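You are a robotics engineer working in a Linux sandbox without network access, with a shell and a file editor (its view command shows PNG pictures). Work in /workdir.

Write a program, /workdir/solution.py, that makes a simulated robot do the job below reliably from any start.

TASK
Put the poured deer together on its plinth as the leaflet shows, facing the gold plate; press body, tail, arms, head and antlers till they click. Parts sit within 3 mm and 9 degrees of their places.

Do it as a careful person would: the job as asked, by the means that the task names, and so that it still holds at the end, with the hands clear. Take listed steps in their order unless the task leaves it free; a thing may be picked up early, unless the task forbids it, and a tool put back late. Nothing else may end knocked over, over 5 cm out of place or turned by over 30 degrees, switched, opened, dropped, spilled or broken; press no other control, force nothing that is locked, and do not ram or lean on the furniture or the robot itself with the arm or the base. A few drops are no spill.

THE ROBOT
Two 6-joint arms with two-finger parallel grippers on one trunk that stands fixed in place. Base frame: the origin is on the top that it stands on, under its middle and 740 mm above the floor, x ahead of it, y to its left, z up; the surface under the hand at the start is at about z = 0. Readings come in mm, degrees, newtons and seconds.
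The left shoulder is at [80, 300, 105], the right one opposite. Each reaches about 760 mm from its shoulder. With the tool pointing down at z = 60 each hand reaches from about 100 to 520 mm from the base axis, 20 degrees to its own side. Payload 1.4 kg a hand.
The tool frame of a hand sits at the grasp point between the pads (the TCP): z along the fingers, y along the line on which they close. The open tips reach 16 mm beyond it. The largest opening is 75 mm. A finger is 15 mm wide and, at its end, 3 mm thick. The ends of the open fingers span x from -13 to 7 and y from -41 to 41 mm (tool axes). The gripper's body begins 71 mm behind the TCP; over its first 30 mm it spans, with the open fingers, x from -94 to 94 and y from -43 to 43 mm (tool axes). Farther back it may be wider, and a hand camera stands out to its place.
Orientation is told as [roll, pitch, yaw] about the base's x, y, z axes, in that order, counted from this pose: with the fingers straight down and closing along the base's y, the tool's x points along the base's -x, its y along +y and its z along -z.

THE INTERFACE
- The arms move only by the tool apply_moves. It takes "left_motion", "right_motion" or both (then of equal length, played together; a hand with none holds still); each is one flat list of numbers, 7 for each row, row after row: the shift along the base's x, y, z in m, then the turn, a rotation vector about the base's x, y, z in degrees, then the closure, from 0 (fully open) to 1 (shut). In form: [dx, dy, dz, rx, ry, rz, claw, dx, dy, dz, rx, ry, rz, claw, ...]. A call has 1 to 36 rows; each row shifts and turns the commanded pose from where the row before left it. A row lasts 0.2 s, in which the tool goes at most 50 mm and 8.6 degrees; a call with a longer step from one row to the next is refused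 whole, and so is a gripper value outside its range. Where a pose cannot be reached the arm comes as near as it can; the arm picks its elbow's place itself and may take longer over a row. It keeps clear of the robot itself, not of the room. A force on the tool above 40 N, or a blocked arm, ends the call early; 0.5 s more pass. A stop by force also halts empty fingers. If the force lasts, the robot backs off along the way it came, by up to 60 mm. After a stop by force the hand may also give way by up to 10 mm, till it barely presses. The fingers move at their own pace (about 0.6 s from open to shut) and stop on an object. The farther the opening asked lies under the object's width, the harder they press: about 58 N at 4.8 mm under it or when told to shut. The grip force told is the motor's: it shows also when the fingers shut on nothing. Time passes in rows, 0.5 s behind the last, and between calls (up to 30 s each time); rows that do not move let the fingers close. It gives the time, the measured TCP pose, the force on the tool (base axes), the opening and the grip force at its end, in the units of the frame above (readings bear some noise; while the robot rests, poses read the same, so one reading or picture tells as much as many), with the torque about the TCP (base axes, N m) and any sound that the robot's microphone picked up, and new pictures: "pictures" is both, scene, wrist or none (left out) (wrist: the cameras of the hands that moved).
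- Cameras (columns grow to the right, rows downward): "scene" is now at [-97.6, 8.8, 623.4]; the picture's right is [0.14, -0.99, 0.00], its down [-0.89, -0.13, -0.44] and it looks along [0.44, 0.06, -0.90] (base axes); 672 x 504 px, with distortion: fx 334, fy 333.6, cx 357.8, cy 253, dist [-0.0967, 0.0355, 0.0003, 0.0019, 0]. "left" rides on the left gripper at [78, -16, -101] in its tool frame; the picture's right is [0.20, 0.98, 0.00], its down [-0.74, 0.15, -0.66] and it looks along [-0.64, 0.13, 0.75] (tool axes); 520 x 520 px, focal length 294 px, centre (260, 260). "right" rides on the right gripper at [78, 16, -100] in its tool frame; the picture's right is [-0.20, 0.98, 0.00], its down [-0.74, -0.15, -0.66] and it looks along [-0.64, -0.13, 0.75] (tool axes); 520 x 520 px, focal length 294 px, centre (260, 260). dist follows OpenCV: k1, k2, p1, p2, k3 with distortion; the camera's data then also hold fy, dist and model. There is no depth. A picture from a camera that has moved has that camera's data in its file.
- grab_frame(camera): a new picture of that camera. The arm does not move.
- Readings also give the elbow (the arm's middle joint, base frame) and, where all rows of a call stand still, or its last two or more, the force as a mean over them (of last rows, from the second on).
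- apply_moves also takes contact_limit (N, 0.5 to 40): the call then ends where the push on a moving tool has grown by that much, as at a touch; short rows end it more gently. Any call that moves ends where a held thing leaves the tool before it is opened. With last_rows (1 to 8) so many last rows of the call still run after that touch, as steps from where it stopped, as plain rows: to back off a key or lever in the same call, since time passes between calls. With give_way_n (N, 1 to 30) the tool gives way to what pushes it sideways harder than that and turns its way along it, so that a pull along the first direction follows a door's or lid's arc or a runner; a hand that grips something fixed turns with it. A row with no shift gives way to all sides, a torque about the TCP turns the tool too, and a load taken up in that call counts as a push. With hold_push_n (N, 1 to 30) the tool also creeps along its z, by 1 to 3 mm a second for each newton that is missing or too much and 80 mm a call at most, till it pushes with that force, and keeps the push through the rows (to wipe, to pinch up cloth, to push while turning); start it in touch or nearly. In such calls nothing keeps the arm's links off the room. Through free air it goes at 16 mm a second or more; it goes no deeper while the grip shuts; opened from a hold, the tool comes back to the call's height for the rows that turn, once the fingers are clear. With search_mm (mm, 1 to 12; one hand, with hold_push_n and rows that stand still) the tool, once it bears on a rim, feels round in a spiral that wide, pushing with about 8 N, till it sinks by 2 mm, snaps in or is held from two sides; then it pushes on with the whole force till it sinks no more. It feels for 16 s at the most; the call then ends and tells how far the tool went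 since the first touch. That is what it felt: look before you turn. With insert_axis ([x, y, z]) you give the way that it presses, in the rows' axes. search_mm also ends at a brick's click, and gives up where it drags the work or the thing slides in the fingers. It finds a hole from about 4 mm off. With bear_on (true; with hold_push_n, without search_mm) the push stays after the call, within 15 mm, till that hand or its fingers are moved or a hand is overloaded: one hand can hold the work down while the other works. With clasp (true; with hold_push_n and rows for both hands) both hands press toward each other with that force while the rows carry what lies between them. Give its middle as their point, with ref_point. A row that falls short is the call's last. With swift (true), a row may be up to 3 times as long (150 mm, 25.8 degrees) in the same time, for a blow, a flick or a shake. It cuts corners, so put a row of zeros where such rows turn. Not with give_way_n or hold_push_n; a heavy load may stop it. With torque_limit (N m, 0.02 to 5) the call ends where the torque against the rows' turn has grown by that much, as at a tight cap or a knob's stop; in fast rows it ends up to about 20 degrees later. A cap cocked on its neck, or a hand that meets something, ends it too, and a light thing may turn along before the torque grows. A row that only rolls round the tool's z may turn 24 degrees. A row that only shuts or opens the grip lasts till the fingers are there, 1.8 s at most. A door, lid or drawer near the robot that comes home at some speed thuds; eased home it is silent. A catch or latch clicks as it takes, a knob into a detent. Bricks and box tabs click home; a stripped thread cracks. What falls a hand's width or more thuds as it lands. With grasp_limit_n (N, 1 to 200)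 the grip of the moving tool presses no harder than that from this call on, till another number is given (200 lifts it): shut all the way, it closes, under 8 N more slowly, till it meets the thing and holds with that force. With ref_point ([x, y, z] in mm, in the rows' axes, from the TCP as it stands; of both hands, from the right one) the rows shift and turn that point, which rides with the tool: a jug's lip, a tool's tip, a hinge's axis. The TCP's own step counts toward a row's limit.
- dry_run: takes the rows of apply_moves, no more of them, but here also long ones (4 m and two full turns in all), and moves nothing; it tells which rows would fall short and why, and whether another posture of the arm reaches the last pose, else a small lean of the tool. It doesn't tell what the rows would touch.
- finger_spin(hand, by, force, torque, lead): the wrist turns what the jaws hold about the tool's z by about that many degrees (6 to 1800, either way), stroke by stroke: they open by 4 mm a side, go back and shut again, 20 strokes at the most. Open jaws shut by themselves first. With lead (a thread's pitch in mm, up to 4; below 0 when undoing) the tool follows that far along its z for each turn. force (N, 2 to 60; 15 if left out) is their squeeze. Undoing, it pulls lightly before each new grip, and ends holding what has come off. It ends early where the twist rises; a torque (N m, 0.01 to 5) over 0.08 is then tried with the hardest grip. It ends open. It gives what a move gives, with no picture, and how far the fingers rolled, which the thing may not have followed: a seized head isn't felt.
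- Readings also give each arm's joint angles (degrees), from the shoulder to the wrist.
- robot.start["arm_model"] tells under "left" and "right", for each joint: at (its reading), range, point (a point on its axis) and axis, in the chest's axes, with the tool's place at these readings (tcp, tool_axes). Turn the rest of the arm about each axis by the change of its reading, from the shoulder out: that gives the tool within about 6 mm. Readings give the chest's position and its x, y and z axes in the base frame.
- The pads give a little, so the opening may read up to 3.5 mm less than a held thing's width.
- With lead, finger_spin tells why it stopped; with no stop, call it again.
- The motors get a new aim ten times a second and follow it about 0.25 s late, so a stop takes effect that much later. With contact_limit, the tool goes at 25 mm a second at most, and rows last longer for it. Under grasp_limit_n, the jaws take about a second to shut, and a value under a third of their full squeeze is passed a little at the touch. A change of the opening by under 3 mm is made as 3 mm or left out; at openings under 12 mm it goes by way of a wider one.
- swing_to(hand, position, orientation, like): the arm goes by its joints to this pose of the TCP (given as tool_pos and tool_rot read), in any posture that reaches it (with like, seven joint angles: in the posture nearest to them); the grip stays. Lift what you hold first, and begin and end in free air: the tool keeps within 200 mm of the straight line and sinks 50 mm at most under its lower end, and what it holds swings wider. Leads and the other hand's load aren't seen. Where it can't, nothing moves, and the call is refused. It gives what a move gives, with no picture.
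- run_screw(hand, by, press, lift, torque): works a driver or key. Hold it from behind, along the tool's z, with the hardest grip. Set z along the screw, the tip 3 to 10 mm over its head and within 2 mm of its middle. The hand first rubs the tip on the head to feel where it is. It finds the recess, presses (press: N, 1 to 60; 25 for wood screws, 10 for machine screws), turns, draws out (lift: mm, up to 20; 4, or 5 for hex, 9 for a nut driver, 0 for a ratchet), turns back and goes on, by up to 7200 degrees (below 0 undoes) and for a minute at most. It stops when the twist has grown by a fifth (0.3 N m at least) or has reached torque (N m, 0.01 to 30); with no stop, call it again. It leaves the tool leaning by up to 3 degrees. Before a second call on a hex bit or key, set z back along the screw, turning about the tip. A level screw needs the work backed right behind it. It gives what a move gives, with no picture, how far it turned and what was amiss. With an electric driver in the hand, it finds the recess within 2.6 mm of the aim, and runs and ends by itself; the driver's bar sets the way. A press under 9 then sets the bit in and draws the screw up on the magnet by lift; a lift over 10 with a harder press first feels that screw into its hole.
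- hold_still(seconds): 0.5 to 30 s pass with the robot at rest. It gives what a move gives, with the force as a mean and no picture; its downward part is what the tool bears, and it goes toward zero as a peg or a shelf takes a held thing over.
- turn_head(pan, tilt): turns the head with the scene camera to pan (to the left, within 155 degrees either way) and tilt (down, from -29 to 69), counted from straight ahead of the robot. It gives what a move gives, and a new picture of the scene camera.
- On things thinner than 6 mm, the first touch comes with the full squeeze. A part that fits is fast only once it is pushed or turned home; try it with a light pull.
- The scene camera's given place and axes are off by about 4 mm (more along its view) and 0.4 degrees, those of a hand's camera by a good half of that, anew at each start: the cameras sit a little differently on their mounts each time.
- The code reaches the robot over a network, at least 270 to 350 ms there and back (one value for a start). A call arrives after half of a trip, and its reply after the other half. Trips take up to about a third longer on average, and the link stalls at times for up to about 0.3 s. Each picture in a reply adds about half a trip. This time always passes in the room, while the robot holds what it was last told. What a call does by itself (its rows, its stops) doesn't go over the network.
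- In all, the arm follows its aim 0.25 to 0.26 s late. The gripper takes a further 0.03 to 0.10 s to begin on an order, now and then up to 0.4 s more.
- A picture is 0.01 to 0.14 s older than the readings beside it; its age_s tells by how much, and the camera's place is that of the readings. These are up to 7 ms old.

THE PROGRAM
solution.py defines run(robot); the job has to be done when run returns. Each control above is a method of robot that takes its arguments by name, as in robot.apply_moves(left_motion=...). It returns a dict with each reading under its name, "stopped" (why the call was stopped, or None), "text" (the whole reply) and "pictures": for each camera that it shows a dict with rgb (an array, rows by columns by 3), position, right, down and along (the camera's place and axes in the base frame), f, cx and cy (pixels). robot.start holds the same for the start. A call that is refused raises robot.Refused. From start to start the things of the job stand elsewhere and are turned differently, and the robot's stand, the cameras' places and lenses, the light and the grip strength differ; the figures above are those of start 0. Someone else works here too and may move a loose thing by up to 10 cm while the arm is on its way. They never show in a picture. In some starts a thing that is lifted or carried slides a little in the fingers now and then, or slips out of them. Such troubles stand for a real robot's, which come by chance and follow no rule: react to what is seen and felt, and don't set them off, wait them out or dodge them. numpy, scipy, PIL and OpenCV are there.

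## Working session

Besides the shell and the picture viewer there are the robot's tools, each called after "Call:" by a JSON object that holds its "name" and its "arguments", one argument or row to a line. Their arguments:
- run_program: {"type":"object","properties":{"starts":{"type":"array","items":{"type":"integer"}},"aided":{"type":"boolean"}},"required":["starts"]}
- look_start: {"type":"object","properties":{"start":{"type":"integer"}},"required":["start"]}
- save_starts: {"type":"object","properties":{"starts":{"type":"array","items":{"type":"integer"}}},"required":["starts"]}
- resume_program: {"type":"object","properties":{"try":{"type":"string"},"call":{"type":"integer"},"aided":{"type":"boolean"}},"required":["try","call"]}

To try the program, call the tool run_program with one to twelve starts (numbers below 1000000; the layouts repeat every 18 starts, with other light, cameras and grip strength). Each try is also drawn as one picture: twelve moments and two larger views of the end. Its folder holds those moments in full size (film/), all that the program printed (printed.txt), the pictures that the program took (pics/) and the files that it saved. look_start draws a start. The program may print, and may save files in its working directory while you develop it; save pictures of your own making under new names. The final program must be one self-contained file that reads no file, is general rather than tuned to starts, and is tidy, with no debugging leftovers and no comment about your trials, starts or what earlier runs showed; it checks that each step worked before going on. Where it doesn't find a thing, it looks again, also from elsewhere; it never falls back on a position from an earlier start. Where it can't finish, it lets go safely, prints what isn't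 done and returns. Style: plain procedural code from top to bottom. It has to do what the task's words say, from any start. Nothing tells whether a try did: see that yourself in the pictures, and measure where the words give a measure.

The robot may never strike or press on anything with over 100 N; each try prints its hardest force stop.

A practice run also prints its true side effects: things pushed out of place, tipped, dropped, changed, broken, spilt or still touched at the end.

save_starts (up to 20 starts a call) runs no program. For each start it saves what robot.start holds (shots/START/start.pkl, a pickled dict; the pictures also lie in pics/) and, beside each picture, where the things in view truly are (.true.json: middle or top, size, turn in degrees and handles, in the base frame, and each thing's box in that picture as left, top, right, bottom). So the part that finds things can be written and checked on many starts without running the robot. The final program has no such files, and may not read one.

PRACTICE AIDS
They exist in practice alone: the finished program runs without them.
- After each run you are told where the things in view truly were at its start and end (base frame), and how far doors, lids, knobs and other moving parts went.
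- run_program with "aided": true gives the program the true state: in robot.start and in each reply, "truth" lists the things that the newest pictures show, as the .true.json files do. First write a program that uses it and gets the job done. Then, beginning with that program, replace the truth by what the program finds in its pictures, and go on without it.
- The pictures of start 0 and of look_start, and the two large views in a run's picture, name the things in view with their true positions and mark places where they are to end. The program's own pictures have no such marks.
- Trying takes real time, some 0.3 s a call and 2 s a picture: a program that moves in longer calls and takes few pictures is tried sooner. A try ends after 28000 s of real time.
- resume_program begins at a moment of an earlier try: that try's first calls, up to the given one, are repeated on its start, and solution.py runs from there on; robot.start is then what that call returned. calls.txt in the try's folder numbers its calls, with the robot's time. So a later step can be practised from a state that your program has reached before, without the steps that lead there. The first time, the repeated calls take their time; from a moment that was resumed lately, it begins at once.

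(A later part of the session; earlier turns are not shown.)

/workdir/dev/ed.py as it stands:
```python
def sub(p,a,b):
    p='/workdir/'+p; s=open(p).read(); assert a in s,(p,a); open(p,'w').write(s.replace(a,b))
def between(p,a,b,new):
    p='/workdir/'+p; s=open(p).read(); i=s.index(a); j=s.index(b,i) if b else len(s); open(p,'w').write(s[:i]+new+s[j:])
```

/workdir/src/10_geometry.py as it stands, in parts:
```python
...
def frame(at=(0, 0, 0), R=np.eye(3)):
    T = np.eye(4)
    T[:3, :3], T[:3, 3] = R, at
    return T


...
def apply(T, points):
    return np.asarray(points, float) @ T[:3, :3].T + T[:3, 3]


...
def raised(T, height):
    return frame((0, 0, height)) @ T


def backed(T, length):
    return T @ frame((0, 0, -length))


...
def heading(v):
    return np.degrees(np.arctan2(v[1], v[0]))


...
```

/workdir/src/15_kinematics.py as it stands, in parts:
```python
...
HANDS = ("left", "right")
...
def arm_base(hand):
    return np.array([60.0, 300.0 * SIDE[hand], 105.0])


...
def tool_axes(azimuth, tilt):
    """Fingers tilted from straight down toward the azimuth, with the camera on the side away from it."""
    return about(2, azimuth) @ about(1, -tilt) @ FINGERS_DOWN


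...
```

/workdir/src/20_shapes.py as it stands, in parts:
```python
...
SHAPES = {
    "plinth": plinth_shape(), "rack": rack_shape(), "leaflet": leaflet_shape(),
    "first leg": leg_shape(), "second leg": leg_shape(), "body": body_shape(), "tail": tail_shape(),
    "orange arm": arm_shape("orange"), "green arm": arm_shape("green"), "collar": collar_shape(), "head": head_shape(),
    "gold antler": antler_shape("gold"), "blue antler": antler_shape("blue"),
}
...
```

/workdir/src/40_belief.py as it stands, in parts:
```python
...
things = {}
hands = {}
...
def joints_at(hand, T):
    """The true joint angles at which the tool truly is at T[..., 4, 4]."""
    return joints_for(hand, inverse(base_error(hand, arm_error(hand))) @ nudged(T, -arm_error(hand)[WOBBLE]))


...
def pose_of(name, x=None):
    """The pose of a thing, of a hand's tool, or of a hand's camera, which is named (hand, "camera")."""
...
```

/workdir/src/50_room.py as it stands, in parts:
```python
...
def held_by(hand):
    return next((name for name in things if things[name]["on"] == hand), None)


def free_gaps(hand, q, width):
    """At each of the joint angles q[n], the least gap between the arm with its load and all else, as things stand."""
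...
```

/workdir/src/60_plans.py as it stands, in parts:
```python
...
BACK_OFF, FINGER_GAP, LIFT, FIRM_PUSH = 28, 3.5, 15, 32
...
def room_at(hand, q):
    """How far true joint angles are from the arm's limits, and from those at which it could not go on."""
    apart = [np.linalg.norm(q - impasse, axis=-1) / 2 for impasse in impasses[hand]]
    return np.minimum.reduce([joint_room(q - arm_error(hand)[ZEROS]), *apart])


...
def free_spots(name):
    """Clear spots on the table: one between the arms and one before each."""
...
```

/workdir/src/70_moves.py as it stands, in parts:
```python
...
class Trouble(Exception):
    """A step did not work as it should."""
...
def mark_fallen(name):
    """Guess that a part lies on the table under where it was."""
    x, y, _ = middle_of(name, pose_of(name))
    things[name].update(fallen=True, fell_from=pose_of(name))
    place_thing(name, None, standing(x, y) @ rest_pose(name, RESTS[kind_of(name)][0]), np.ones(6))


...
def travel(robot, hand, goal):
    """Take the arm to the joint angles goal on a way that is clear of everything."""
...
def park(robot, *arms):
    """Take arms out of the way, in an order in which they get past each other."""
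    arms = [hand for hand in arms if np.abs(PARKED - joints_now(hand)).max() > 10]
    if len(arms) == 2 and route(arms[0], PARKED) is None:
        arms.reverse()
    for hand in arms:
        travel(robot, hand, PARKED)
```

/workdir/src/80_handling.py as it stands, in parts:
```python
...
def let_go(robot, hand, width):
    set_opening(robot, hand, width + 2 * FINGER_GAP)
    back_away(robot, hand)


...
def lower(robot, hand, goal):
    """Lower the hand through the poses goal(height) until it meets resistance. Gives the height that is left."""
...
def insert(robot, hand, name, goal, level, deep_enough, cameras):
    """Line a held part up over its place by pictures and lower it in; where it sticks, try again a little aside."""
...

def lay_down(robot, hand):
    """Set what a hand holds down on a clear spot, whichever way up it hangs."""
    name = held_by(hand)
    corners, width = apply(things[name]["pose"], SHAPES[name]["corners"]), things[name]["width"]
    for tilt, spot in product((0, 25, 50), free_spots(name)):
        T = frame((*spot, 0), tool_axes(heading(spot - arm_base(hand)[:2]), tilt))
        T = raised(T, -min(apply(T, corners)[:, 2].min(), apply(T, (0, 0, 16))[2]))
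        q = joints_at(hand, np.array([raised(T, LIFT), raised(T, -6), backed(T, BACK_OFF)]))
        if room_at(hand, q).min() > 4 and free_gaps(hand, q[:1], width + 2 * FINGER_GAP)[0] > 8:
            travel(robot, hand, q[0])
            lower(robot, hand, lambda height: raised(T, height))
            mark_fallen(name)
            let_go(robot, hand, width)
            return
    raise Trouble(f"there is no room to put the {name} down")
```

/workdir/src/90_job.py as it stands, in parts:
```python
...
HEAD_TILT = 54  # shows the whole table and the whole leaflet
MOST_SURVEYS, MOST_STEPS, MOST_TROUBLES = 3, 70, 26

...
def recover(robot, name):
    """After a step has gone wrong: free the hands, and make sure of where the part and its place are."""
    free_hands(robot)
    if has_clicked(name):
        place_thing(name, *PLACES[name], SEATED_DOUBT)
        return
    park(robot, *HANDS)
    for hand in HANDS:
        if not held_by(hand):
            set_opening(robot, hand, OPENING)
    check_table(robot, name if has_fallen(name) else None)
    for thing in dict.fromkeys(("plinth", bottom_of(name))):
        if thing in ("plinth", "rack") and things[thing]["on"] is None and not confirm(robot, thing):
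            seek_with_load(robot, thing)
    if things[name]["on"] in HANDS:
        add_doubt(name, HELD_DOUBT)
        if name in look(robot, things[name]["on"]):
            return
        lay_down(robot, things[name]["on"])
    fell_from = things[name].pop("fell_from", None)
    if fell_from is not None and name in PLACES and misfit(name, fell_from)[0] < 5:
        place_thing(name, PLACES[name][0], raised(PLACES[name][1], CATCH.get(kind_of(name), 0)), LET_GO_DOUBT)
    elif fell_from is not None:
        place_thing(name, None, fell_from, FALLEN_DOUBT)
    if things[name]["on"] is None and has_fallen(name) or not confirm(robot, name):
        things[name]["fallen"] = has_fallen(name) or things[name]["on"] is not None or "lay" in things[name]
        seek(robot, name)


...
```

```bash
cd /workdir; grep -n "LIFT\b" src/*.py | head; grep -n "def free_spots" -A16 src/*.py; sed -n 1,186p src/60_plans.py
```

```text
src/60_plans.py:3:BACK_OFF, FINGER_GAP, LIFT, FIRM_PUSH = 28, 3.5, 15, 32
src/60_plans.py:32:    return MOUTH[kind_of(name)] + 6 if things[name]["on"] in things else LIFT
src/60_plans.py:260:                    stays[hand] = stance_costs(hand, name, [pose_of(on) @ pose for on, pose in stops], grasps, widths, LIFT, wanted)
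src/60_plans.py:349:    taking = {hand: stance_costs(hand, "plinth", [start], grasps, widths, LIFT)[0] for hand in HANDS}
src/60_plans.py:355:        costs = np.array([taking[hand] + stance_costs(hand, "plinth", [pose], grasps, widths, LIFT)[0] for hand in HANDS])
src/80_handling.py:296:        q = joints_at(hand, np.array([raised(T, LIFT), raised(T, -6), backed(T, BACK_OFF)]))
src/60_plans.py:90:def free_spots(name):
src/60_plans.py-91-    """Clear spots on the table: one between the arms and one before each."""
src/60_plans.py-92-    grid = np.array(list(product(range(150, 440, 15), range(-390, 400, 15), [20])), float)
src/60_plans.py-93-    gaps = space_around(name, grid)
src/60_plans.py-94-    needed = np.abs(SHAPES[name]["corners"][:, :2]).max() + 15
src/60_plans.py-95-    spots = [np.argmax(np.minimum(gaps, needed + 50) - 0.25 * np.linalg.norm(grid[:, :2] - wish, axis=1))
src/60_plans.py-96-             for wish in ((240, 0), (300, 200), (300, -200))]
src/60_plans.py-97-    return [grid[i, :2] for i in dict.fromkeys(spots) if gaps[i] > needed]
src/60_plans.py-98-
src/60_plans.py-99-
src/60_plans.py-100-def waiting_poses(name):
src/60_plans.py-101-    """Where a part can be put down for a new grasp: pairs of a carrier and a pose on it."""
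src/60_plans.py-102-    ups = {"arm": RESTS["arm"], "antler": RESTS["antler"], "tail": []}.get(kind_of(name), [UP])
src/60_plans.py-103-    if "lay" in things[name] and all(angle_between(things[name]["lay"], up) > 20 for up in ups):
src/60_plans.py-104-        ups = [*ups, things[name]["lay"]]
src/60_plans.py-105-    poses = [(None, standing(*spot, 0, yaw) @ rest_pose(name, up))
src/60_plans.py-106-             for up in ups for spot in free_spots(name) for yaw in range(0, 360, min(20 * len(ups), 40))]
# ---------------------------------------------------------------- choosing how to bring a part

BACK_OFF, FINGER_GAP, LIFT, FIRM_PUSH = 28, 3.5, 15, 32
SHOVE, SHOVING_WIDTH = 65, 5
TOLLS = {None: 5.0, "rack": 8.0, "hand": 6.0}
GOOD_ENOUGH = (6.5, 12, 16, 20, 23)  # costs under which no wider search for a plan is worth while

impasses = {hand: [] for hand in HANDS}


def room_at(hand, q):
    """How far true joint angles are from the arm's limits, and from those at which it could not go on."""
    apart = [np.linalg.norm(q - impasse, axis=-1) / 2 for impasse in impasses[hand]]
    return np.minimum.reduce([joint_room(q - arm_error(hand)[ZEROS]), *apart])


def tightness(room, gap):
    """The cost of working with so many degrees to the joints' stops and so many mm to other things."""
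    costs = np.maximum(12 - room, 0) ** 2 / 40 + 4 * np.maximum(3.5 - room, 0)
    costs = costs + np.maximum(4 - gap, 0) ** 2 / 5 + 12 * np.maximum(0.5 - gap, 0)
    return np.where((room > -1) & (gap > -0.8), costs, np.inf)


def crowding(hand, q, width):
    """The cost of coming so near to the robot's own parts, the other arm being parked, that it may not go there."""
    gap = gaps_to_robot(hand, q, width, PARKED)
    return np.where(gap > -2, np.maximum(14 - gap, 0) ** 2 / 20, np.inf)


def lift_for(name):
    """How far a part has to be lifted to come free."""
    return MOUTH[kind_of(name)] + 6 if things[name]["on"] in things else LIFT


def grounded(name):
    """A part's pose; where it lies on the table, without the error in its height."""
    lowest = apply(pose_of(name), SHAPES[name]["corners"])[:, 2].min()
    return raised(pose_of(name), -lowest if lowest < 2.5 else 0)


def stance_costs(hand, name, poses, grasps, widths, lift, wanted=True):
    """What it costs to take or leave a part at each of the poses with each wanted grasp; inf where that can't be done."""
    costs = np.full((len(poses), len(grasps)), np.inf)
    T = np.array(poses)[:, None] @ grasps[None]
    lowest = T[..., 2, 3] + 15 * T[..., 2, 2] - np.abs(T[..., 2, 1]) * (widths / 2 + FINGER_GAP)
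    k, g = np.nonzero((T[..., 2, 2] < 0.1) & (lowest > 1) & wanted)
    T = T[k, g]
    q = np.stack([joints_at(hand, S) for S in (T, raised(T, lift), backed(T, BACK_OFF / 2), backed(T, BACK_OFF))], 1)
    room, gap, crowd, around = room_at(hand, q).min(1), np.full(len(T), 25.0), np.zeros(len(T)), poses_without(name)
    for station, finger_gap in ((0, FINGER_GAP), (1, 0), (2, FINGER_GAP), (3, FINGER_GAP), (0, 0)):
        left = np.flatnonzero(np.isfinite(tightness(room, gap) + crowd))
        for some in (left[i:i + 2000] for i in range(0, len(left), 2000)):
            stance = hand, q[some, station], widths[g[some]] + 2 * finger_gap
            gap[some] = np.minimum(gap[some], gaps_to_things(padded(arm_balls(*stance)), around, 8))
            crowd[some] = np.maximum(crowd[some], crowding(*stance))
    costs[k, g] = tightness(room, gap) + crowd + (np.degrees(np.arccos(np.clip(-T[:, 2, 2], -1, 1))) / 45) ** 2
    return costs


def pressing_costs(hand, name, grasps):
    """What speaks against pressing a part home with each grasp: an arm that can't bear it, or a pinch far from the peg."""
    q, point = joints_at(hand, pose_of(PLACES[name][0]) @ PLACES[name][1] @ grasps), np.linalg.inv(grasps)[:, :3, 3]
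    bent = q + np.clip(0.8 * FIRM_PUSH * push_torques(hand, q, point) / JOINT_SPRINGS, -MOST_LAG, MOST_LAG)
    hindered = crowding(hand, bent, 20) + np.maximum(3 - room_at(hand, bent), 0) / 2
    aside = np.linalg.norm((grasps @ (-1.5, 0, 9, 1))[:, :2], axis=1)
    return np.maximum(FIRM_PUSH - hardest_push(hand, q, point), 0) / 3 + np.minimum(hindered, 10) + np.maximum(aside - 12, 0)


def final_costs(hand, name, grasps, widths, early=True):
    """The poses on its host in which a part may be let go (early: before it clicks), and what each costs with each grasp."""
    (host, pose), kind = PLACES[name], kind_of(name)
    poses = [pose @ standing(0, 0, 0, yaw) for yaw in range(0, 360 if kind == "leg" else 1, 15)]
    if early and kind != "leg":
        poses.append(raised(pose, CATCH.get(kind, 2.5)))
    costs = stance_costs(hand, name, [pose_of(host) @ pose for pose in poses], grasps, widths, MOUTH[kind] + 6)
    if kind in CATCH:
        possible = np.flatnonzero(np.isfinite(costs[0]))
        costs[0, possible] += pressing_costs(hand, name, grasps[possible]) if len(possible) else 0
    if kind != "leg":
        costs[1:] += 2.5
    return poses, costs


def space_around(name, spots):
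    """How far each of the spots [n, 3] is from the other things and from the arms' feet."""
    gaps = np.min([distance_to(thing, apply(inverse(pose), spots)) for thing, pose in poses_without(name).items()], axis=0)
    return np.minimum(gaps, np.hypot(spots[:, 0] - 60, np.abs(spots[:, 1]) - 300) - 70)


def free_spots(name):
    """Clear spots on the table: one between the arms and one before each."""
    grid = np.array(list(product(range(150, 440, 15), range(-390, 400, 15), [20])), float)
    gaps = space_around(name, grid)
    needed = np.abs(SHAPES[name]["corners"][:, :2]).max() + 15
    spots = [np.argmax(np.minimum(gaps, needed + 50) - 0.25 * np.linalg.norm(grid[:, :2] - wish, axis=1))
             for wish in ((240, 0), (300, 200), (300, -200))]
    return [grid[i, :2] for i in dict.fromkeys(spots) if gaps[i] > needed]


def waiting_poses(name):
    """Where a part can be put down for a new grasp: pairs of a carrier and a pose on it."""
    ups = {"arm": RESTS["arm"], "antler": RESTS["antler"], "tail": []}.get(kind_of(name), [UP])
    if "lay" in things[name] and all(angle_between(things[name]["lay"], up) > 20 for up in ups):
        ups = [*ups, things[name]["lay"]]
    poses = [(None, standing(*spot, 0, yaw) @ rest_pose(name, up))
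             for up in ups for spot in free_spots(name) for yaw in range(0, 360, min(20 * len(ups), 40))]
    if kind_of(name) in PEGGED:
        poses += [("rack", pose) for pose in free_posts(name)]
    return poses


def passing_costs(giver, grasps, widths, giving, taking):
    """What it costs to pass a part from each of the grasps giving to each of the grasps taking, as far as the hands go."""
    costs = np.full((len(giving), len(taking)), np.inf)
    between = np.linalg.inv(grasps[giving])[:, None] @ grasps[taking][None]
    a, b = np.nonzero(between[..., 2, 2] < 0.5)
    shut = padded(hand_balls(other(giver), 0))
    spread = hand_balls(other(giver), 1) - hand_balls(other(giver), 0)
    gap = np.full(len(a), 25.0)
    for giver_back, taker_back in ((0, 0), (0, 14), (14, 0)):
        left = np.flatnonzero(gap > 1.5)
        for some in (left[i:i + 2000] for i in range(0, len(left), 2000)):
            T = raised(backed(between[a[some], b[some]], taker_back), giver_back)
            balls = shut + (widths[taking[b[some]], None, None] + 2 * FINGER_GAP * (giver_back == 0)) * spread
            gap[some] = np.minimum(gap[some], gaps_to_hand(carried(T, balls), widths[giving[a[some]]] + 2 * FINGER_GAP * (giver_back > 0)))
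    costs[a, b] = np.where(gap > 1.5, tightness(90, gap - 1), np.inf)
    return costs


@cache
def meeting_candidates():
    chance, T = np.random.default_rng(0), np.tile(np.eye(4), (20000, 1, 1))
    T[:, :3, :3] = Rotation.random(len(T), random_state=chance).as_matrix()
    T[:, :3, 3] = chance.uniform((170, -200, 70), (480, 200, 300), (len(T), 3))
    return T


def meeting_pose(name, giver, holds, widths):
    """A pose of the part at which both hands can work freely; holds and widths are the giver's, then the taker's."""
    poses, room = meeting_candidates(), np.full(len(meeting_candidates()), 25.0)
    pair = list(zip((giver, other(giver)), holds, widths))
    for (hand, grasp, _), back in product(pair, (0, 45)):
        room = np.minimum(room, room_at(hand, joints_at(hand, backed(poses @ grasp, back))))
        poses, room = poses[room > 6], room[room > 6]
    poses, room = poses[:600], room[:600]
    if not len(poses):
        return None
    gap, around = np.full(len(poses), 30.0), poses_without(name)
    for (hand, grasp, width), (partner, its_grasp, its_width) in (pair, pair[::-1]):
        for back in (0, 45):
            stance = hand, joints_at(hand, backed(poses @ grasp, back)), width + 2 * FINGER_GAP
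            balls = padded(arm_balls(*stance))
            apart = gaps_to_arm(balls[:, -15:], partner, joints_at(partner, poses @ its_grasp), its_width)
            gap = np.minimum.reduce([gap, gaps_to_things(balls, around, 30), gaps_to_robot(*stance, PARKED) - 15, apart + 10])
    over = np.min([np.linalg.norm(poses[:, :2, 3] - pose[:2, 3], axis=1) for pose in around.values()], axis=0)
    costs = np.where(gap > 12, -room / 8 - gap / 12 + poses[:, 2, 3] / 120 - np.minimum(over, 90) / 90, np.inf)
    return poses[costs.argmin()] if np.isfinite(costs.min()) else None


def cheapest(costs, count):
    order = np.argsort(costs)[:count]
    return order[np.isfinite(costs[order])]


def shunning_costs(hand, grasps, shunned):
    """Grasps that are like those of plans that failed cost more."""
    turns = [np.linalg.norm((grasps - plan["grasp"])[:, :3, :3], axis=(1, 2)) for plan in shunned if plan["hand"] == hand and "width" in plan]
    return sum(4.0 * np.exp(-(turned_by / 0.7) ** 2) for turned_by in turns)


def misfit(name, pose=None):
    """How far a part is from its place: mm aside, mm too high, and degrees."""
    pose = pose_of(name) if pose is None else pose
    step = difference(pose, pose_of(PLACES[name][0]) @ PLACES[name][1])
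    angle = angle_between(pose[:3, 2], UP) if kind_of(name) == "leg" else np.linalg.norm(step[3:])
    return np.hypot(*step[:2]), step[2], angle


def sits_in_place(name):
    """Tells whether a part is so far in its place that it would stay there, at its catch if it has one."""
    if PLACES[name][0] not in things:
        return False
    aside, high, angle = misfit(name)
    return aside < 3 and -3 < high < CATCH.get(kind_of(name), 2) + 2.6 and angle < 15
```

```bash
cd /workdir; sed -n 212,360p src/60_plans.py
```

```text
def move_costs(ends, stays, tolls, passes, dislike):
    """For each hand, move and grasp: what it costs to bring the part home by way of that move.

    The moves are, in this order: to the ends of the way, to the stops on it, and into each grasp of the other hand.
    Also gives what the rest costs for a hand that takes a grasp.
    """
    costs = ends
    for _ in range(5):
        ahead = {hand: costs[hand].min(0) + dislike[hand] for hand in HANDS}
        after = np.min([(stays[hand] + ahead[hand]).min(1) for hand in HANDS], axis=0) + tolls
        passed = {hand: passes[hand] + (ahead[other(hand)][:, None] + TOLLS["hand"]).astype(np.float32) for hand in HANDS}
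        costs = {hand: np.vstack([ends[hand], stays[hand] + after[:, None], np.fmin(passed[hand], np.inf)], dtype=np.float32) for hand in HANDS}
    return costs, {hand: costs[hand].min(0) + dislike[hand] for hand in HANDS}


def best_start(costs):
    """The hand and the number of the grasp that cost least."""
    hand = min(HANDS, key=lambda hand: costs[hand].min())
    return hand, costs[hand].argmin()


def plan_carry(name, shunned):
    """The cheapest way to bring a part to its place. Gives its first carry: hand, grasp, and where the part goes next."""
    grasps, widths, dislike = grasps_of(name)
    holder, stops = things[name]["on"], waiting_poses(name)
    grasps, widths = np.concatenate([grasps, [inverse(things[name]["pose"])]]), np.r_[widths, things[name].get("width", 0)]
    dislike = {hand: np.r_[dislike, np.inf] + shunning_costs(hand, grasps, shunned) for hand in HANDS}
    start, ends, stays, passes = {}, {}, {}, {}
    for hand in HANDS:
        if holder in HANDS:
            start[hand] = np.r_[np.full(len(grasps) - 1, np.inf), 0 if hand == holder else np.inf]
        else:
            start[hand] = stance_costs(hand, name, [grounded(name)], grasps, widths, lift_for(name))[0] + dislike[hand]
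        finals, ends[hand] = final_costs(hand, name, grasps, widths)
        ends[hand] += shunning_costs(hand, grasps, shunned)
        stays[hand], passes[hand] = np.full((len(stops), len(grasps)), np.inf), passing_table(name, hand)
        passes[hand][:, -1] = np.nan
    moves = [(PLACES[name][0], pose) for pose in finals] + stops
    tolls, depth, plan = np.array([TOLLS[on] for on, _ in stops]), 0, None

    for _ in range(40):
        costs, ahead = move_costs(ends, stays, tolls, passes, dislike)
        totals = {hand: start[hand] + costs[hand].min(0) for hand in HANDS}
        least = min(total.min() for total in totals.values())
        if depth < len(GOOD_ENOUGH) and least > GOOD_ENOUGH[depth]:
            for hand in HANDS:
                if depth < 2:
                    wanted = np.isfinite(start[hand]) | np.isfinite(ahead[hand]) | (depth > 0)
                    stays[hand] = stance_costs(hand, name, [pose_of(on) @ pose for on, pose in stops], grasps, widths, LIFT, wanted)
                if depth > 0:
                    takers = cheapest(ahead[other(hand)], 40 if depth < 3 else 300)
                    fill_passing_table(name, hand, grasps, widths, np.arange(len(grasps) - 1), takers)
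                fill_passing_table(name, hand, grasps, widths, cheapest(start[hand], 80), cheapest(ahead[other(hand)], 400))
            depth += 1
            continue
        if not np.isfinite(least):
            break
        (hand, number), way = best_start(totals), []
        while len(way) < 6:
            move = costs[hand][:, number].argmin()
            way.append({"hand": hand, "grasp": grasps[number], "width": widths[number], "cost": least})
            if move < len(moves):
                way[-1].update(to=moves[move][0], pose=moves[move][1])
                if move < len(finals):
                    return way[0]
                hand, number = best_start({each: stays[each][move - len(finals)] + ahead[each] for each in HANDS})
                continue
            pair = [number, move - len(moves)]
            meeting = meeting_pose(name, hand, grasps[pair], widths[pair])
            if meeting is None:
                alike = [np.linalg.norm((grasps - grasps[g])[:, :3, :3], axis=(1, 2)) < 0.35 for g in pair]
                passes[hand][np.ix_(alike[1], alike[0])] = np.inf
                break
            hand, number = other(hand), pair[1]
            way[-1].update(to=hand, pose=meeting, hold=grasps[number], span=widths[number])
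    return None


def shoving_cost(name, pose, shift):
    """What speaks against pushing a part by a shift: things in its way, and a new place that is cramped or far off."""
    points, end = apply(pose, skin(name)[::12]), middle_of(name, pose) + shift
    gaps = [space_around(name, points + share * shift).min() for share in np.linspace(0, 1, 7)]
    far = min(np.linalg.norm((end - arm_base(hand))[:2]) for hand in HANDS)
    return max(min(gaps[0], 4) - min(gaps), 0) + (max(70 - gaps[-1], 0) + max(far - 360, 0) + max(170 - end[0], 0)) / 6


def shoving_poses(name, pose, ahead, chance):
    """Poses of the tool in a part's frame, with the fingertips just behind it as it goes ahead, and what speaks against each."""
    middle, R = middle_of(name, pose), Rotation.random(12000, random_state=chance).as_matrix()
    back, aside, high = chance.uniform((0, -8, 0), (55, 8, 1), (len(R), 3)).T
    T = np.tile(np.eye(4), (len(R), 1, 1))
    T[:, :3, :3], T[:, :3, 3] = R, middle - back[:, None] * ahead + aside[:, None] * np.cross(UP, ahead) - R @ FINGERTIPS[:3]
    T[:, 2, 3] += 4 + high * (1.7 * middle[2] - 4) - middle[2]
    fit, fingers = np.flatnonzero(R[:, 2, 2] < -0.15), hand_balls("left", SHOVING_WIDTH + 2 * FINGER_GAP)[:ON_FINGERS]
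    for S, least, most in ((T, 3, 8), (frame(16 * ahead) @ T, -99, -1.5), (backed(T, BACK_OFF / 2), 3, 99), (backed(T, BACK_OFF), 3, 99)):
        balls = carried(inverse(pose) @ S[fit], fingers)
        gaps = (distance_to(name, balls[..., :3].reshape(-1, 3)).reshape(-1, ON_FINGERS) - balls[..., 3]).min(1)
        fit = fit[(least < gaps) & (gaps < most)]
    return inverse(pose) @ T[fit], (2 * np.abs(R[:, :, 1] @ ahead) + np.abs(aside) / 5 + 3 * np.abs(high - 0.35))[fit]


def plan_shove(name, shunned):
    """The best way to push a part that can't be taken hold of to a better place, or None."""
    pose, chance, best = grounded(name), np.random.default_rng(len(shunned)), {"cost": np.inf}
    for ahead in sorted(ring(0, 1, n=18), key=lambda ahead: shoving_cost(name, pose, SHOVE * ahead)):
        least = shoving_cost(name, pose, SHOVE * ahead) + sum(3 * max(plan["shift"] @ ahead / SHOVE, 0) for plan in shunned if "shift" in plan)
        if least > best["cost"]:
            continue
        grasps, dislike = shoving_poses(name, pose, ahead, chance)
        stations = [frame(share * SHOVE * ahead) @ pose for share in (0, 0.33, 0.67, 1)]
        for hand in HANDS if len(grasps) else ():
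            costs = least + dislike + stance_costs(hand, name, stations, grasps, np.full(len(grasps), SHOVING_WIDTH), 5).max(0)
            if costs.min() < best["cost"]:
                best = {"hand": hand, "grasp": grasps[costs.argmin()], "shift": SHOVE * ahead, "cost": costs.min()}
    return best if "hand" in best else None


def assembly_cost(plinth):
    """What it would cost to bring home the parts that are hard to reach, with the plinth at that pose."""
    as_they_are, cost = dict(things), 0
    things["plinth"] = {"on": None, "pose": plinth}
    for name, (host, pose) in PLACES.items():
        if kind_of(name) in CATCH:
            grasps, widths, dislike = grasps_of(name)
            cost += min(20, *((final_costs(hand, name, grasps, widths, early=False)[1] + dislike).min() for hand in HANDS))
        things[name] = {"on": host, "pose": pose}
    things.clear()
    things.update(as_they_are)
    return cost


def plan_plinth():
    """Where the arms can hardly build on the plinth as it stands: a carry that shifts and turns it a little. Else None."""
    grasps, widths, _ = grasps_of("plinth")
    start, around = pose_of("plinth"), poses_without("plinth")
    rim = np.c_[ring(8, 53), np.zeros(48)]
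    least_gap = min(gaps_to_things(carried(start[None], rim + (0, 0, 22, 0)), around, 30)[0], 20)
    taking = {hand: stance_costs(hand, "plinth", [start], grasps, widths, LIFT)[0] for hand in HANDS}
    best, least = None, assembly_cost(start) - 6
    for angle, yaw in product(range(0, 360, 45), (-22, 0, 22)) if least > 8 else ():
        pose = frame(about(2, angle) @ (38, 0, 0)) @ start @ standing(0, 0, 0, yaw)
        if gaps_to_things(carried(pose[None], rim + (0, 0, 22, 0)), around, 30)[0] < least_gap:
            continue
        costs = np.array([taking[hand] + stance_costs(hand, "plinth", [pose], grasps, widths, LIFT)[0] for hand in HANDS])
        cost = assembly_cost(pose) + costs.min() / 2 if np.isfinite(costs.min()) else np.inf
        if cost < least:
            side, number = np.unravel_index(costs.argmin(), costs.shape)
            best, least = {"hand": HANDS[side], "grasp": grasps[number], "width": widths[number], "to": None, "pose": pose}, cost
    return best
```

```bash
cd /workdir; python - <<'E'
exec(open('/workdir/dev/ed.py').read())
between('src/80_handling.py','def lay_down(robot, hand):',None,'''def lay_down(robot, hand):
    """Set what a hand holds down, whichever way up it hangs: right under it where it is low over the table, else on a clear spot."""
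    name = held_by(hand)
    corners, width = apply(things[name]["pose"], SHAPES[name]["corners"]), things[name]["width"]
    poses = [frame((*spot, 0), tool_axes(heading(spot - arm_base(hand)[:2]), tilt)) for tilt, spot in product((0, 25, 50), free_spots(name))]
    if apply(pose_of(hand), corners)[:, 2].min() < 3 * LIFT:
        poses.insert(0, pose_of(hand))
    for T in poses:
        T = raised(T, -min(apply(T, corners)[:, 2].min(), apply(T, (0, 0, 16))[2]))
        q = joints_at(hand, np.array([raised(T, LIFT), raised(T, -6), backed(T, BACK_OFF)]))
        if room_at(hand, q).min() > 4 and free_gaps(hand, q[:1], width + 2 * FINGER_GAP)[0] > 8:
            travel(robot, hand, q[0])
            lower(robot, hand, lambda height: raised(T, height))
            mark_fallen(name)
            let_go(robot, hand, width)
            return
    raise Trouble(f"there is no room to put the {name} down")
''')
sub('src/90_job.py','''        return
    park(robot, *HANDS)
    for hand in HANDS:
        if not held_by(hand):''','''        return
    if things[name]["on"] in HANDS and hands[things[name]["on"]]["width"] < things[name]["width"] - SLID_MM:
        lay_down(robot, things[name]["on"])
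    park(robot, *HANDS)
    for hand in HANDS:
        if not held_by(hand):''')
sub('src/90_job.py','''MOST_SURVEYS, MOST_STEPS''','''SLID_MM = 10  # fingers that have closed by this much more hold a part by a tip only
MOST_SURVEYS, MOST_STEPS''')
E
grep -n "def free_gaps" -A16 src/50_room.py; sed -n 1,140p src/75_looking.py
```

```text
136:def free_gaps(hand, q, width):
137-    """At each of the joint angles q[n], the least gap between the arm with its load and all else, as things stand."""
138-    name, partner, load = held_by(hand), other(hand), np.zeros((0, 4))
139-    if name:
140-        points = apply(things[name]["pose"], skin(name)[::max(len(skin(name)) // 150, 1)])
141-        load = np.c_[points, np.full(len(points), 0.5)]
142-    T = base_error(hand, arm_error(hand)) @ tool_at(hand, q)
143-    balls = np.concatenate([padded(arm_balls(hand, q, width)), carried(T, load)], 1)
144-    return np.minimum.reduce([gaps_to_things(balls, poses_without(name)),
145-                              0.6 * gaps_to_robot(hand, q, width, joints_now(partner), load[::3]),
146-                              gaps_to_arm(balls, partner, joints_now(partner)[None], hands[partner]["width"], links=False)])
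# ---------------------------------------------------------------- looking

ON_TABLE = ("rack", "plinth", "body", "head", "first leg", "second leg", "collar", "orange arm", "green arm")
IN_RACK = ("gold antler", "blue antler", "tail")
SIGHT, SEEN_WELL, SEEN_CLEARLY, LEAST_MERIT = 330, 0.6, 0.9, 0.33
HELD_DOUBT = np.array([1, 0.4, 1, 2, 3, 2])
POST_DOUBT = np.array([0.5, 0.5, 0.3, 3, 3, 3])
SLID_DOUBT = np.array([4, 0.5, 4, 3, 7, 3])
MOVED_DOUBT = np.array([3, 3, 0, 0, 0, 3])
FALLEN_DOUBT = np.array([2.5, 2.5, 2.5, 6, 6, 6])
SWEEP = ((430, 120), (560, 380), (300, 380), (110, 470), (190, 320), (110, 110),
         (110, -110), (190, -320), (110, -470), (300, -380), (560, -380), (430, -120))

backdrop = {}


@cache
def view_candidates(aside):
    """Turns of a camera, each with a downward ray that passes above the fingers in its picture, and a distance factor."""
    chance, count = np.random.default_rng(0), 60000
    R = Rotation.random(count, random_state=chance).as_matrix()
    spots = np.c_[chance.uniform((-0.55, -0.3), (0.55, 0), (count, 2)) * aside + (0, -0.33), np.ones(count)]
    rays = np.einsum("nij,nj->ni", R, spots / np.linalg.norm(spots, axis=1, keepdims=True))
    down = rays[:, 2] < -0.2
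    return R[down], rays[down], chance.uniform(1, 1.8, down.sum())


def viewing_joints(hand, point, distance, dislike, subjects=(), partner_at=()):
    """Joint angles at which a hand's camera has a free view of the point, from a direction that is little disliked."""
    R, rays, far = view_candidates(len(partner_at) > 0)
    cameras = np.tile(np.eye(4), (len(rays), 1, 1))
    cameras[:, :3, :3], cameras[:, :3, 3] = R, point - rays * distance * far[:, None]
    tools = cameras @ inverse(hands[hand]["mount"])
    q = joints_at(hand, tools)
    room, partner = room_at(hand, q), other(hand)
    costs = dislike(rays) + 2.5 * far + np.abs(q - joints_now(hand)).max(1) / 200 - np.minimum(room, 20) / 40
    if not any(map(has_fallen, subjects)):
        costs += np.maximum(ABOVE_ALL - (tools @ FINGERTIPS)[:, 2], 0) / 25
    order = cheapest(np.where(room > 6, costs, np.inf), 2400)
    for some in (order[i:i + 200] for i in range(0, len(order), 200)):
        some = some[free_gaps(hand, q[some], hands[hand]["width"]) > 14]
        if not len(some):
            continue
        balls = padded(arm_balls(hand, q[some], hands[hand]["width"]))
        sight = point - rays[some, None] * np.arange(24, 130, 5)[:, None]
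        sight = np.concatenate([sight, np.full(sight.shape[:2] + (1,), 3.0)], -1)
        gaps = gaps_to_things(sight, poses_without(*subjects))
        gaps = np.minimum(gaps, gaps_to_arm(sight, partner, joints_now(partner)[None], hands[partner]["width"]))
        for angles in partner_at:
            for part, margin in ((balls[:, :ON_FINGERS], 26), (balls[:, ON_FINGERS:], 34)):
                gaps = np.minimum(gaps, gaps_to_arm(part, partner, angles[None], hands[partner]["width"] + 2 * FINGER_GAP) - margin)
        if (gaps > 0).any():
            return q[some[np.argmax(gaps > 0)]]
    return None


def from_above(elevation):
    return lambda rays: ((np.degrees(np.arcsin(-rays[:, 2])) - elevation) / 20) ** 2


def hand_views(robot, *cameras):
    """Pictures of the hands' cameras, taken at rest."""
    reply = play(robot, **{hand + "_motion": row(hand, REST) for hand in cameras}, pictures="wrist")
    arms = {hand: {key: hands[hand][key] for key in ("read", "width")} for hand in HANDS}
    return {hand: {**make_view(reply["pictures"][hand]), "pose": pose_of((hand, "camera")), "hand": hand, "arms": arms} for hand in cameras}


def scene_view(robot):
    """A picture of the head's camera. It tells which pixels have changed, where the backdrop showed the bare table."""
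    view = make_view(robot.grab_frame(camera="scene")["pictures"]["scene"])
    view["changed"] = 1
    if backdrop:
        change = np.abs(cv2.GaussianBlur(np.log((view["rgb"] + 0.1) / (backdrop["rgb"] + 0.1)), (0, 0), 1)).max(2)
        view["changed"] = np.maximum(cv2.dilate(np.clip(change / 0.04 - 1, 0, 1), np.ones((3, 3), np.uint8)), 1 - backdrop["open"])
    return view


def table_doubt(name, pose, spread):
    upright = pose[2, 2] > 0.99 and kind_of(name) not in PEGGED
    return (spread, spread, 0.05, 0.05, 0.05, 6) if upright else (spread, spread, 1.5, 5, 5, 8)


def note_sighting(name, pose, spread=10):
    """Put a thing where it was sighted. The rack does not turn round, and parts on the plinth may hide how that is turned."""
    if name == "rack" and name in things and pose[:3, 0] @ pose_of(name)[:3, 0] < 0:
        pose = pose @ standing(0, 0, 0, 180)
    if name == "plinth" and len(stack_on(name)) > 1:
        pose = frame(pose[:3, 3], pose_of(name)[:3, :3])
    place_thing(name, None, pose, table_doubt(name, pose, spread))


def find_in(view, name, spread=10):
    """Put a thing on the table where the picture's colours best speak for it. Tells whether they do anywhere."""
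    for merit, pose in sightings(view, name)[:1]:
        if merit > LEAST_MERIT:
            note_sighting(name, pose, spread)
            return True
    return False


def study(views, names=None):
    """Update the belief from hand pictures.

    Tells for each thing which of its outline points were met. A hidden thing has none, and a missing thing is left out.
    """
    eyes = [view["pose"][:3, 3] for view in views.values()]
    near = [name for name, pose in poses_without("leaflet").items() if np.linalg.norm(eyes - pose[:3, 3], axis=1).min() < SIGHT]
    names = names or near + [hand for hand in views if not held_by(hand)]
    showing = {name for hand, view in views.items() for name, line in seen_outlines(hand, view, names).items() if len(line["pixel"]) > 22}
    met, seen = take_in(views, names), {name: np.zeros(0) for name in names if name not in showing}
    for (_, name), hits in met.items():
        seen[name] = np.r_[seen.get(name, []), hits]
    return seen


def study_rivals(views, name, earlier):
    """Study pictures with a thing as just sighted, and in the poses that it is easily mistaken in; keep what fits best."""
    before, poses, trials = copy_of_belief(), [pose_of(name)], []
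    if name in ("body", "head"):
        poses.append(poses[0] @ standing(0, 0, 0, 180))
    if len(stack_on(name)) > 1:
        poses += [earlier, *(poses[0] @ standing(0, 0, 0, yaw) for yaw in (-20, 20))]
    for pose in poses:
        return_to(before)
        things[name]["pose"] = pose
        seen = study(views)
        trials.append((merit_of(seen, name), seen, copy_of_belief()))
    _, seen, after = max(trials, key=lambda trial: trial[0])
    return_to(after)
    return seen


def share_of(seen, name):
    return np.mean(seen[name]) if len(seen.get(name, ())) else 0


def merit_of(seen, name):
    """How many more points than have to be are met on the outlines of a thing and of what it bears."""
    return sum(np.sum(seen.get(thing, 0) - SEEN_WELL) for thing in stack_on(name))
```

```bash
cd /workdir; cat dev/mk.sh dev/final.sh; dev/mk.sh full; python -m pyflakes solution.py 2>/dev/null | head; python -c "import ast;ast.parse(open('solution.py').read())"
```

```text
#!/bin/bash
cd /workdir; cat src/*.py dev/debug.py dev/$1.py > solution.py; python -m py_compile solution.py && wc -l solution.py
#!/bin/bash
cd /workdir; python - <<'P'
import glob
open('solution.py','w').write('\n\n\n'.join(open(f).read().strip('\n') for f in sorted(glob.glob('src/*.py')))+'\n')
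P
python -m py_compile solution.py && wc -l solution.py
2984 solution.py
```

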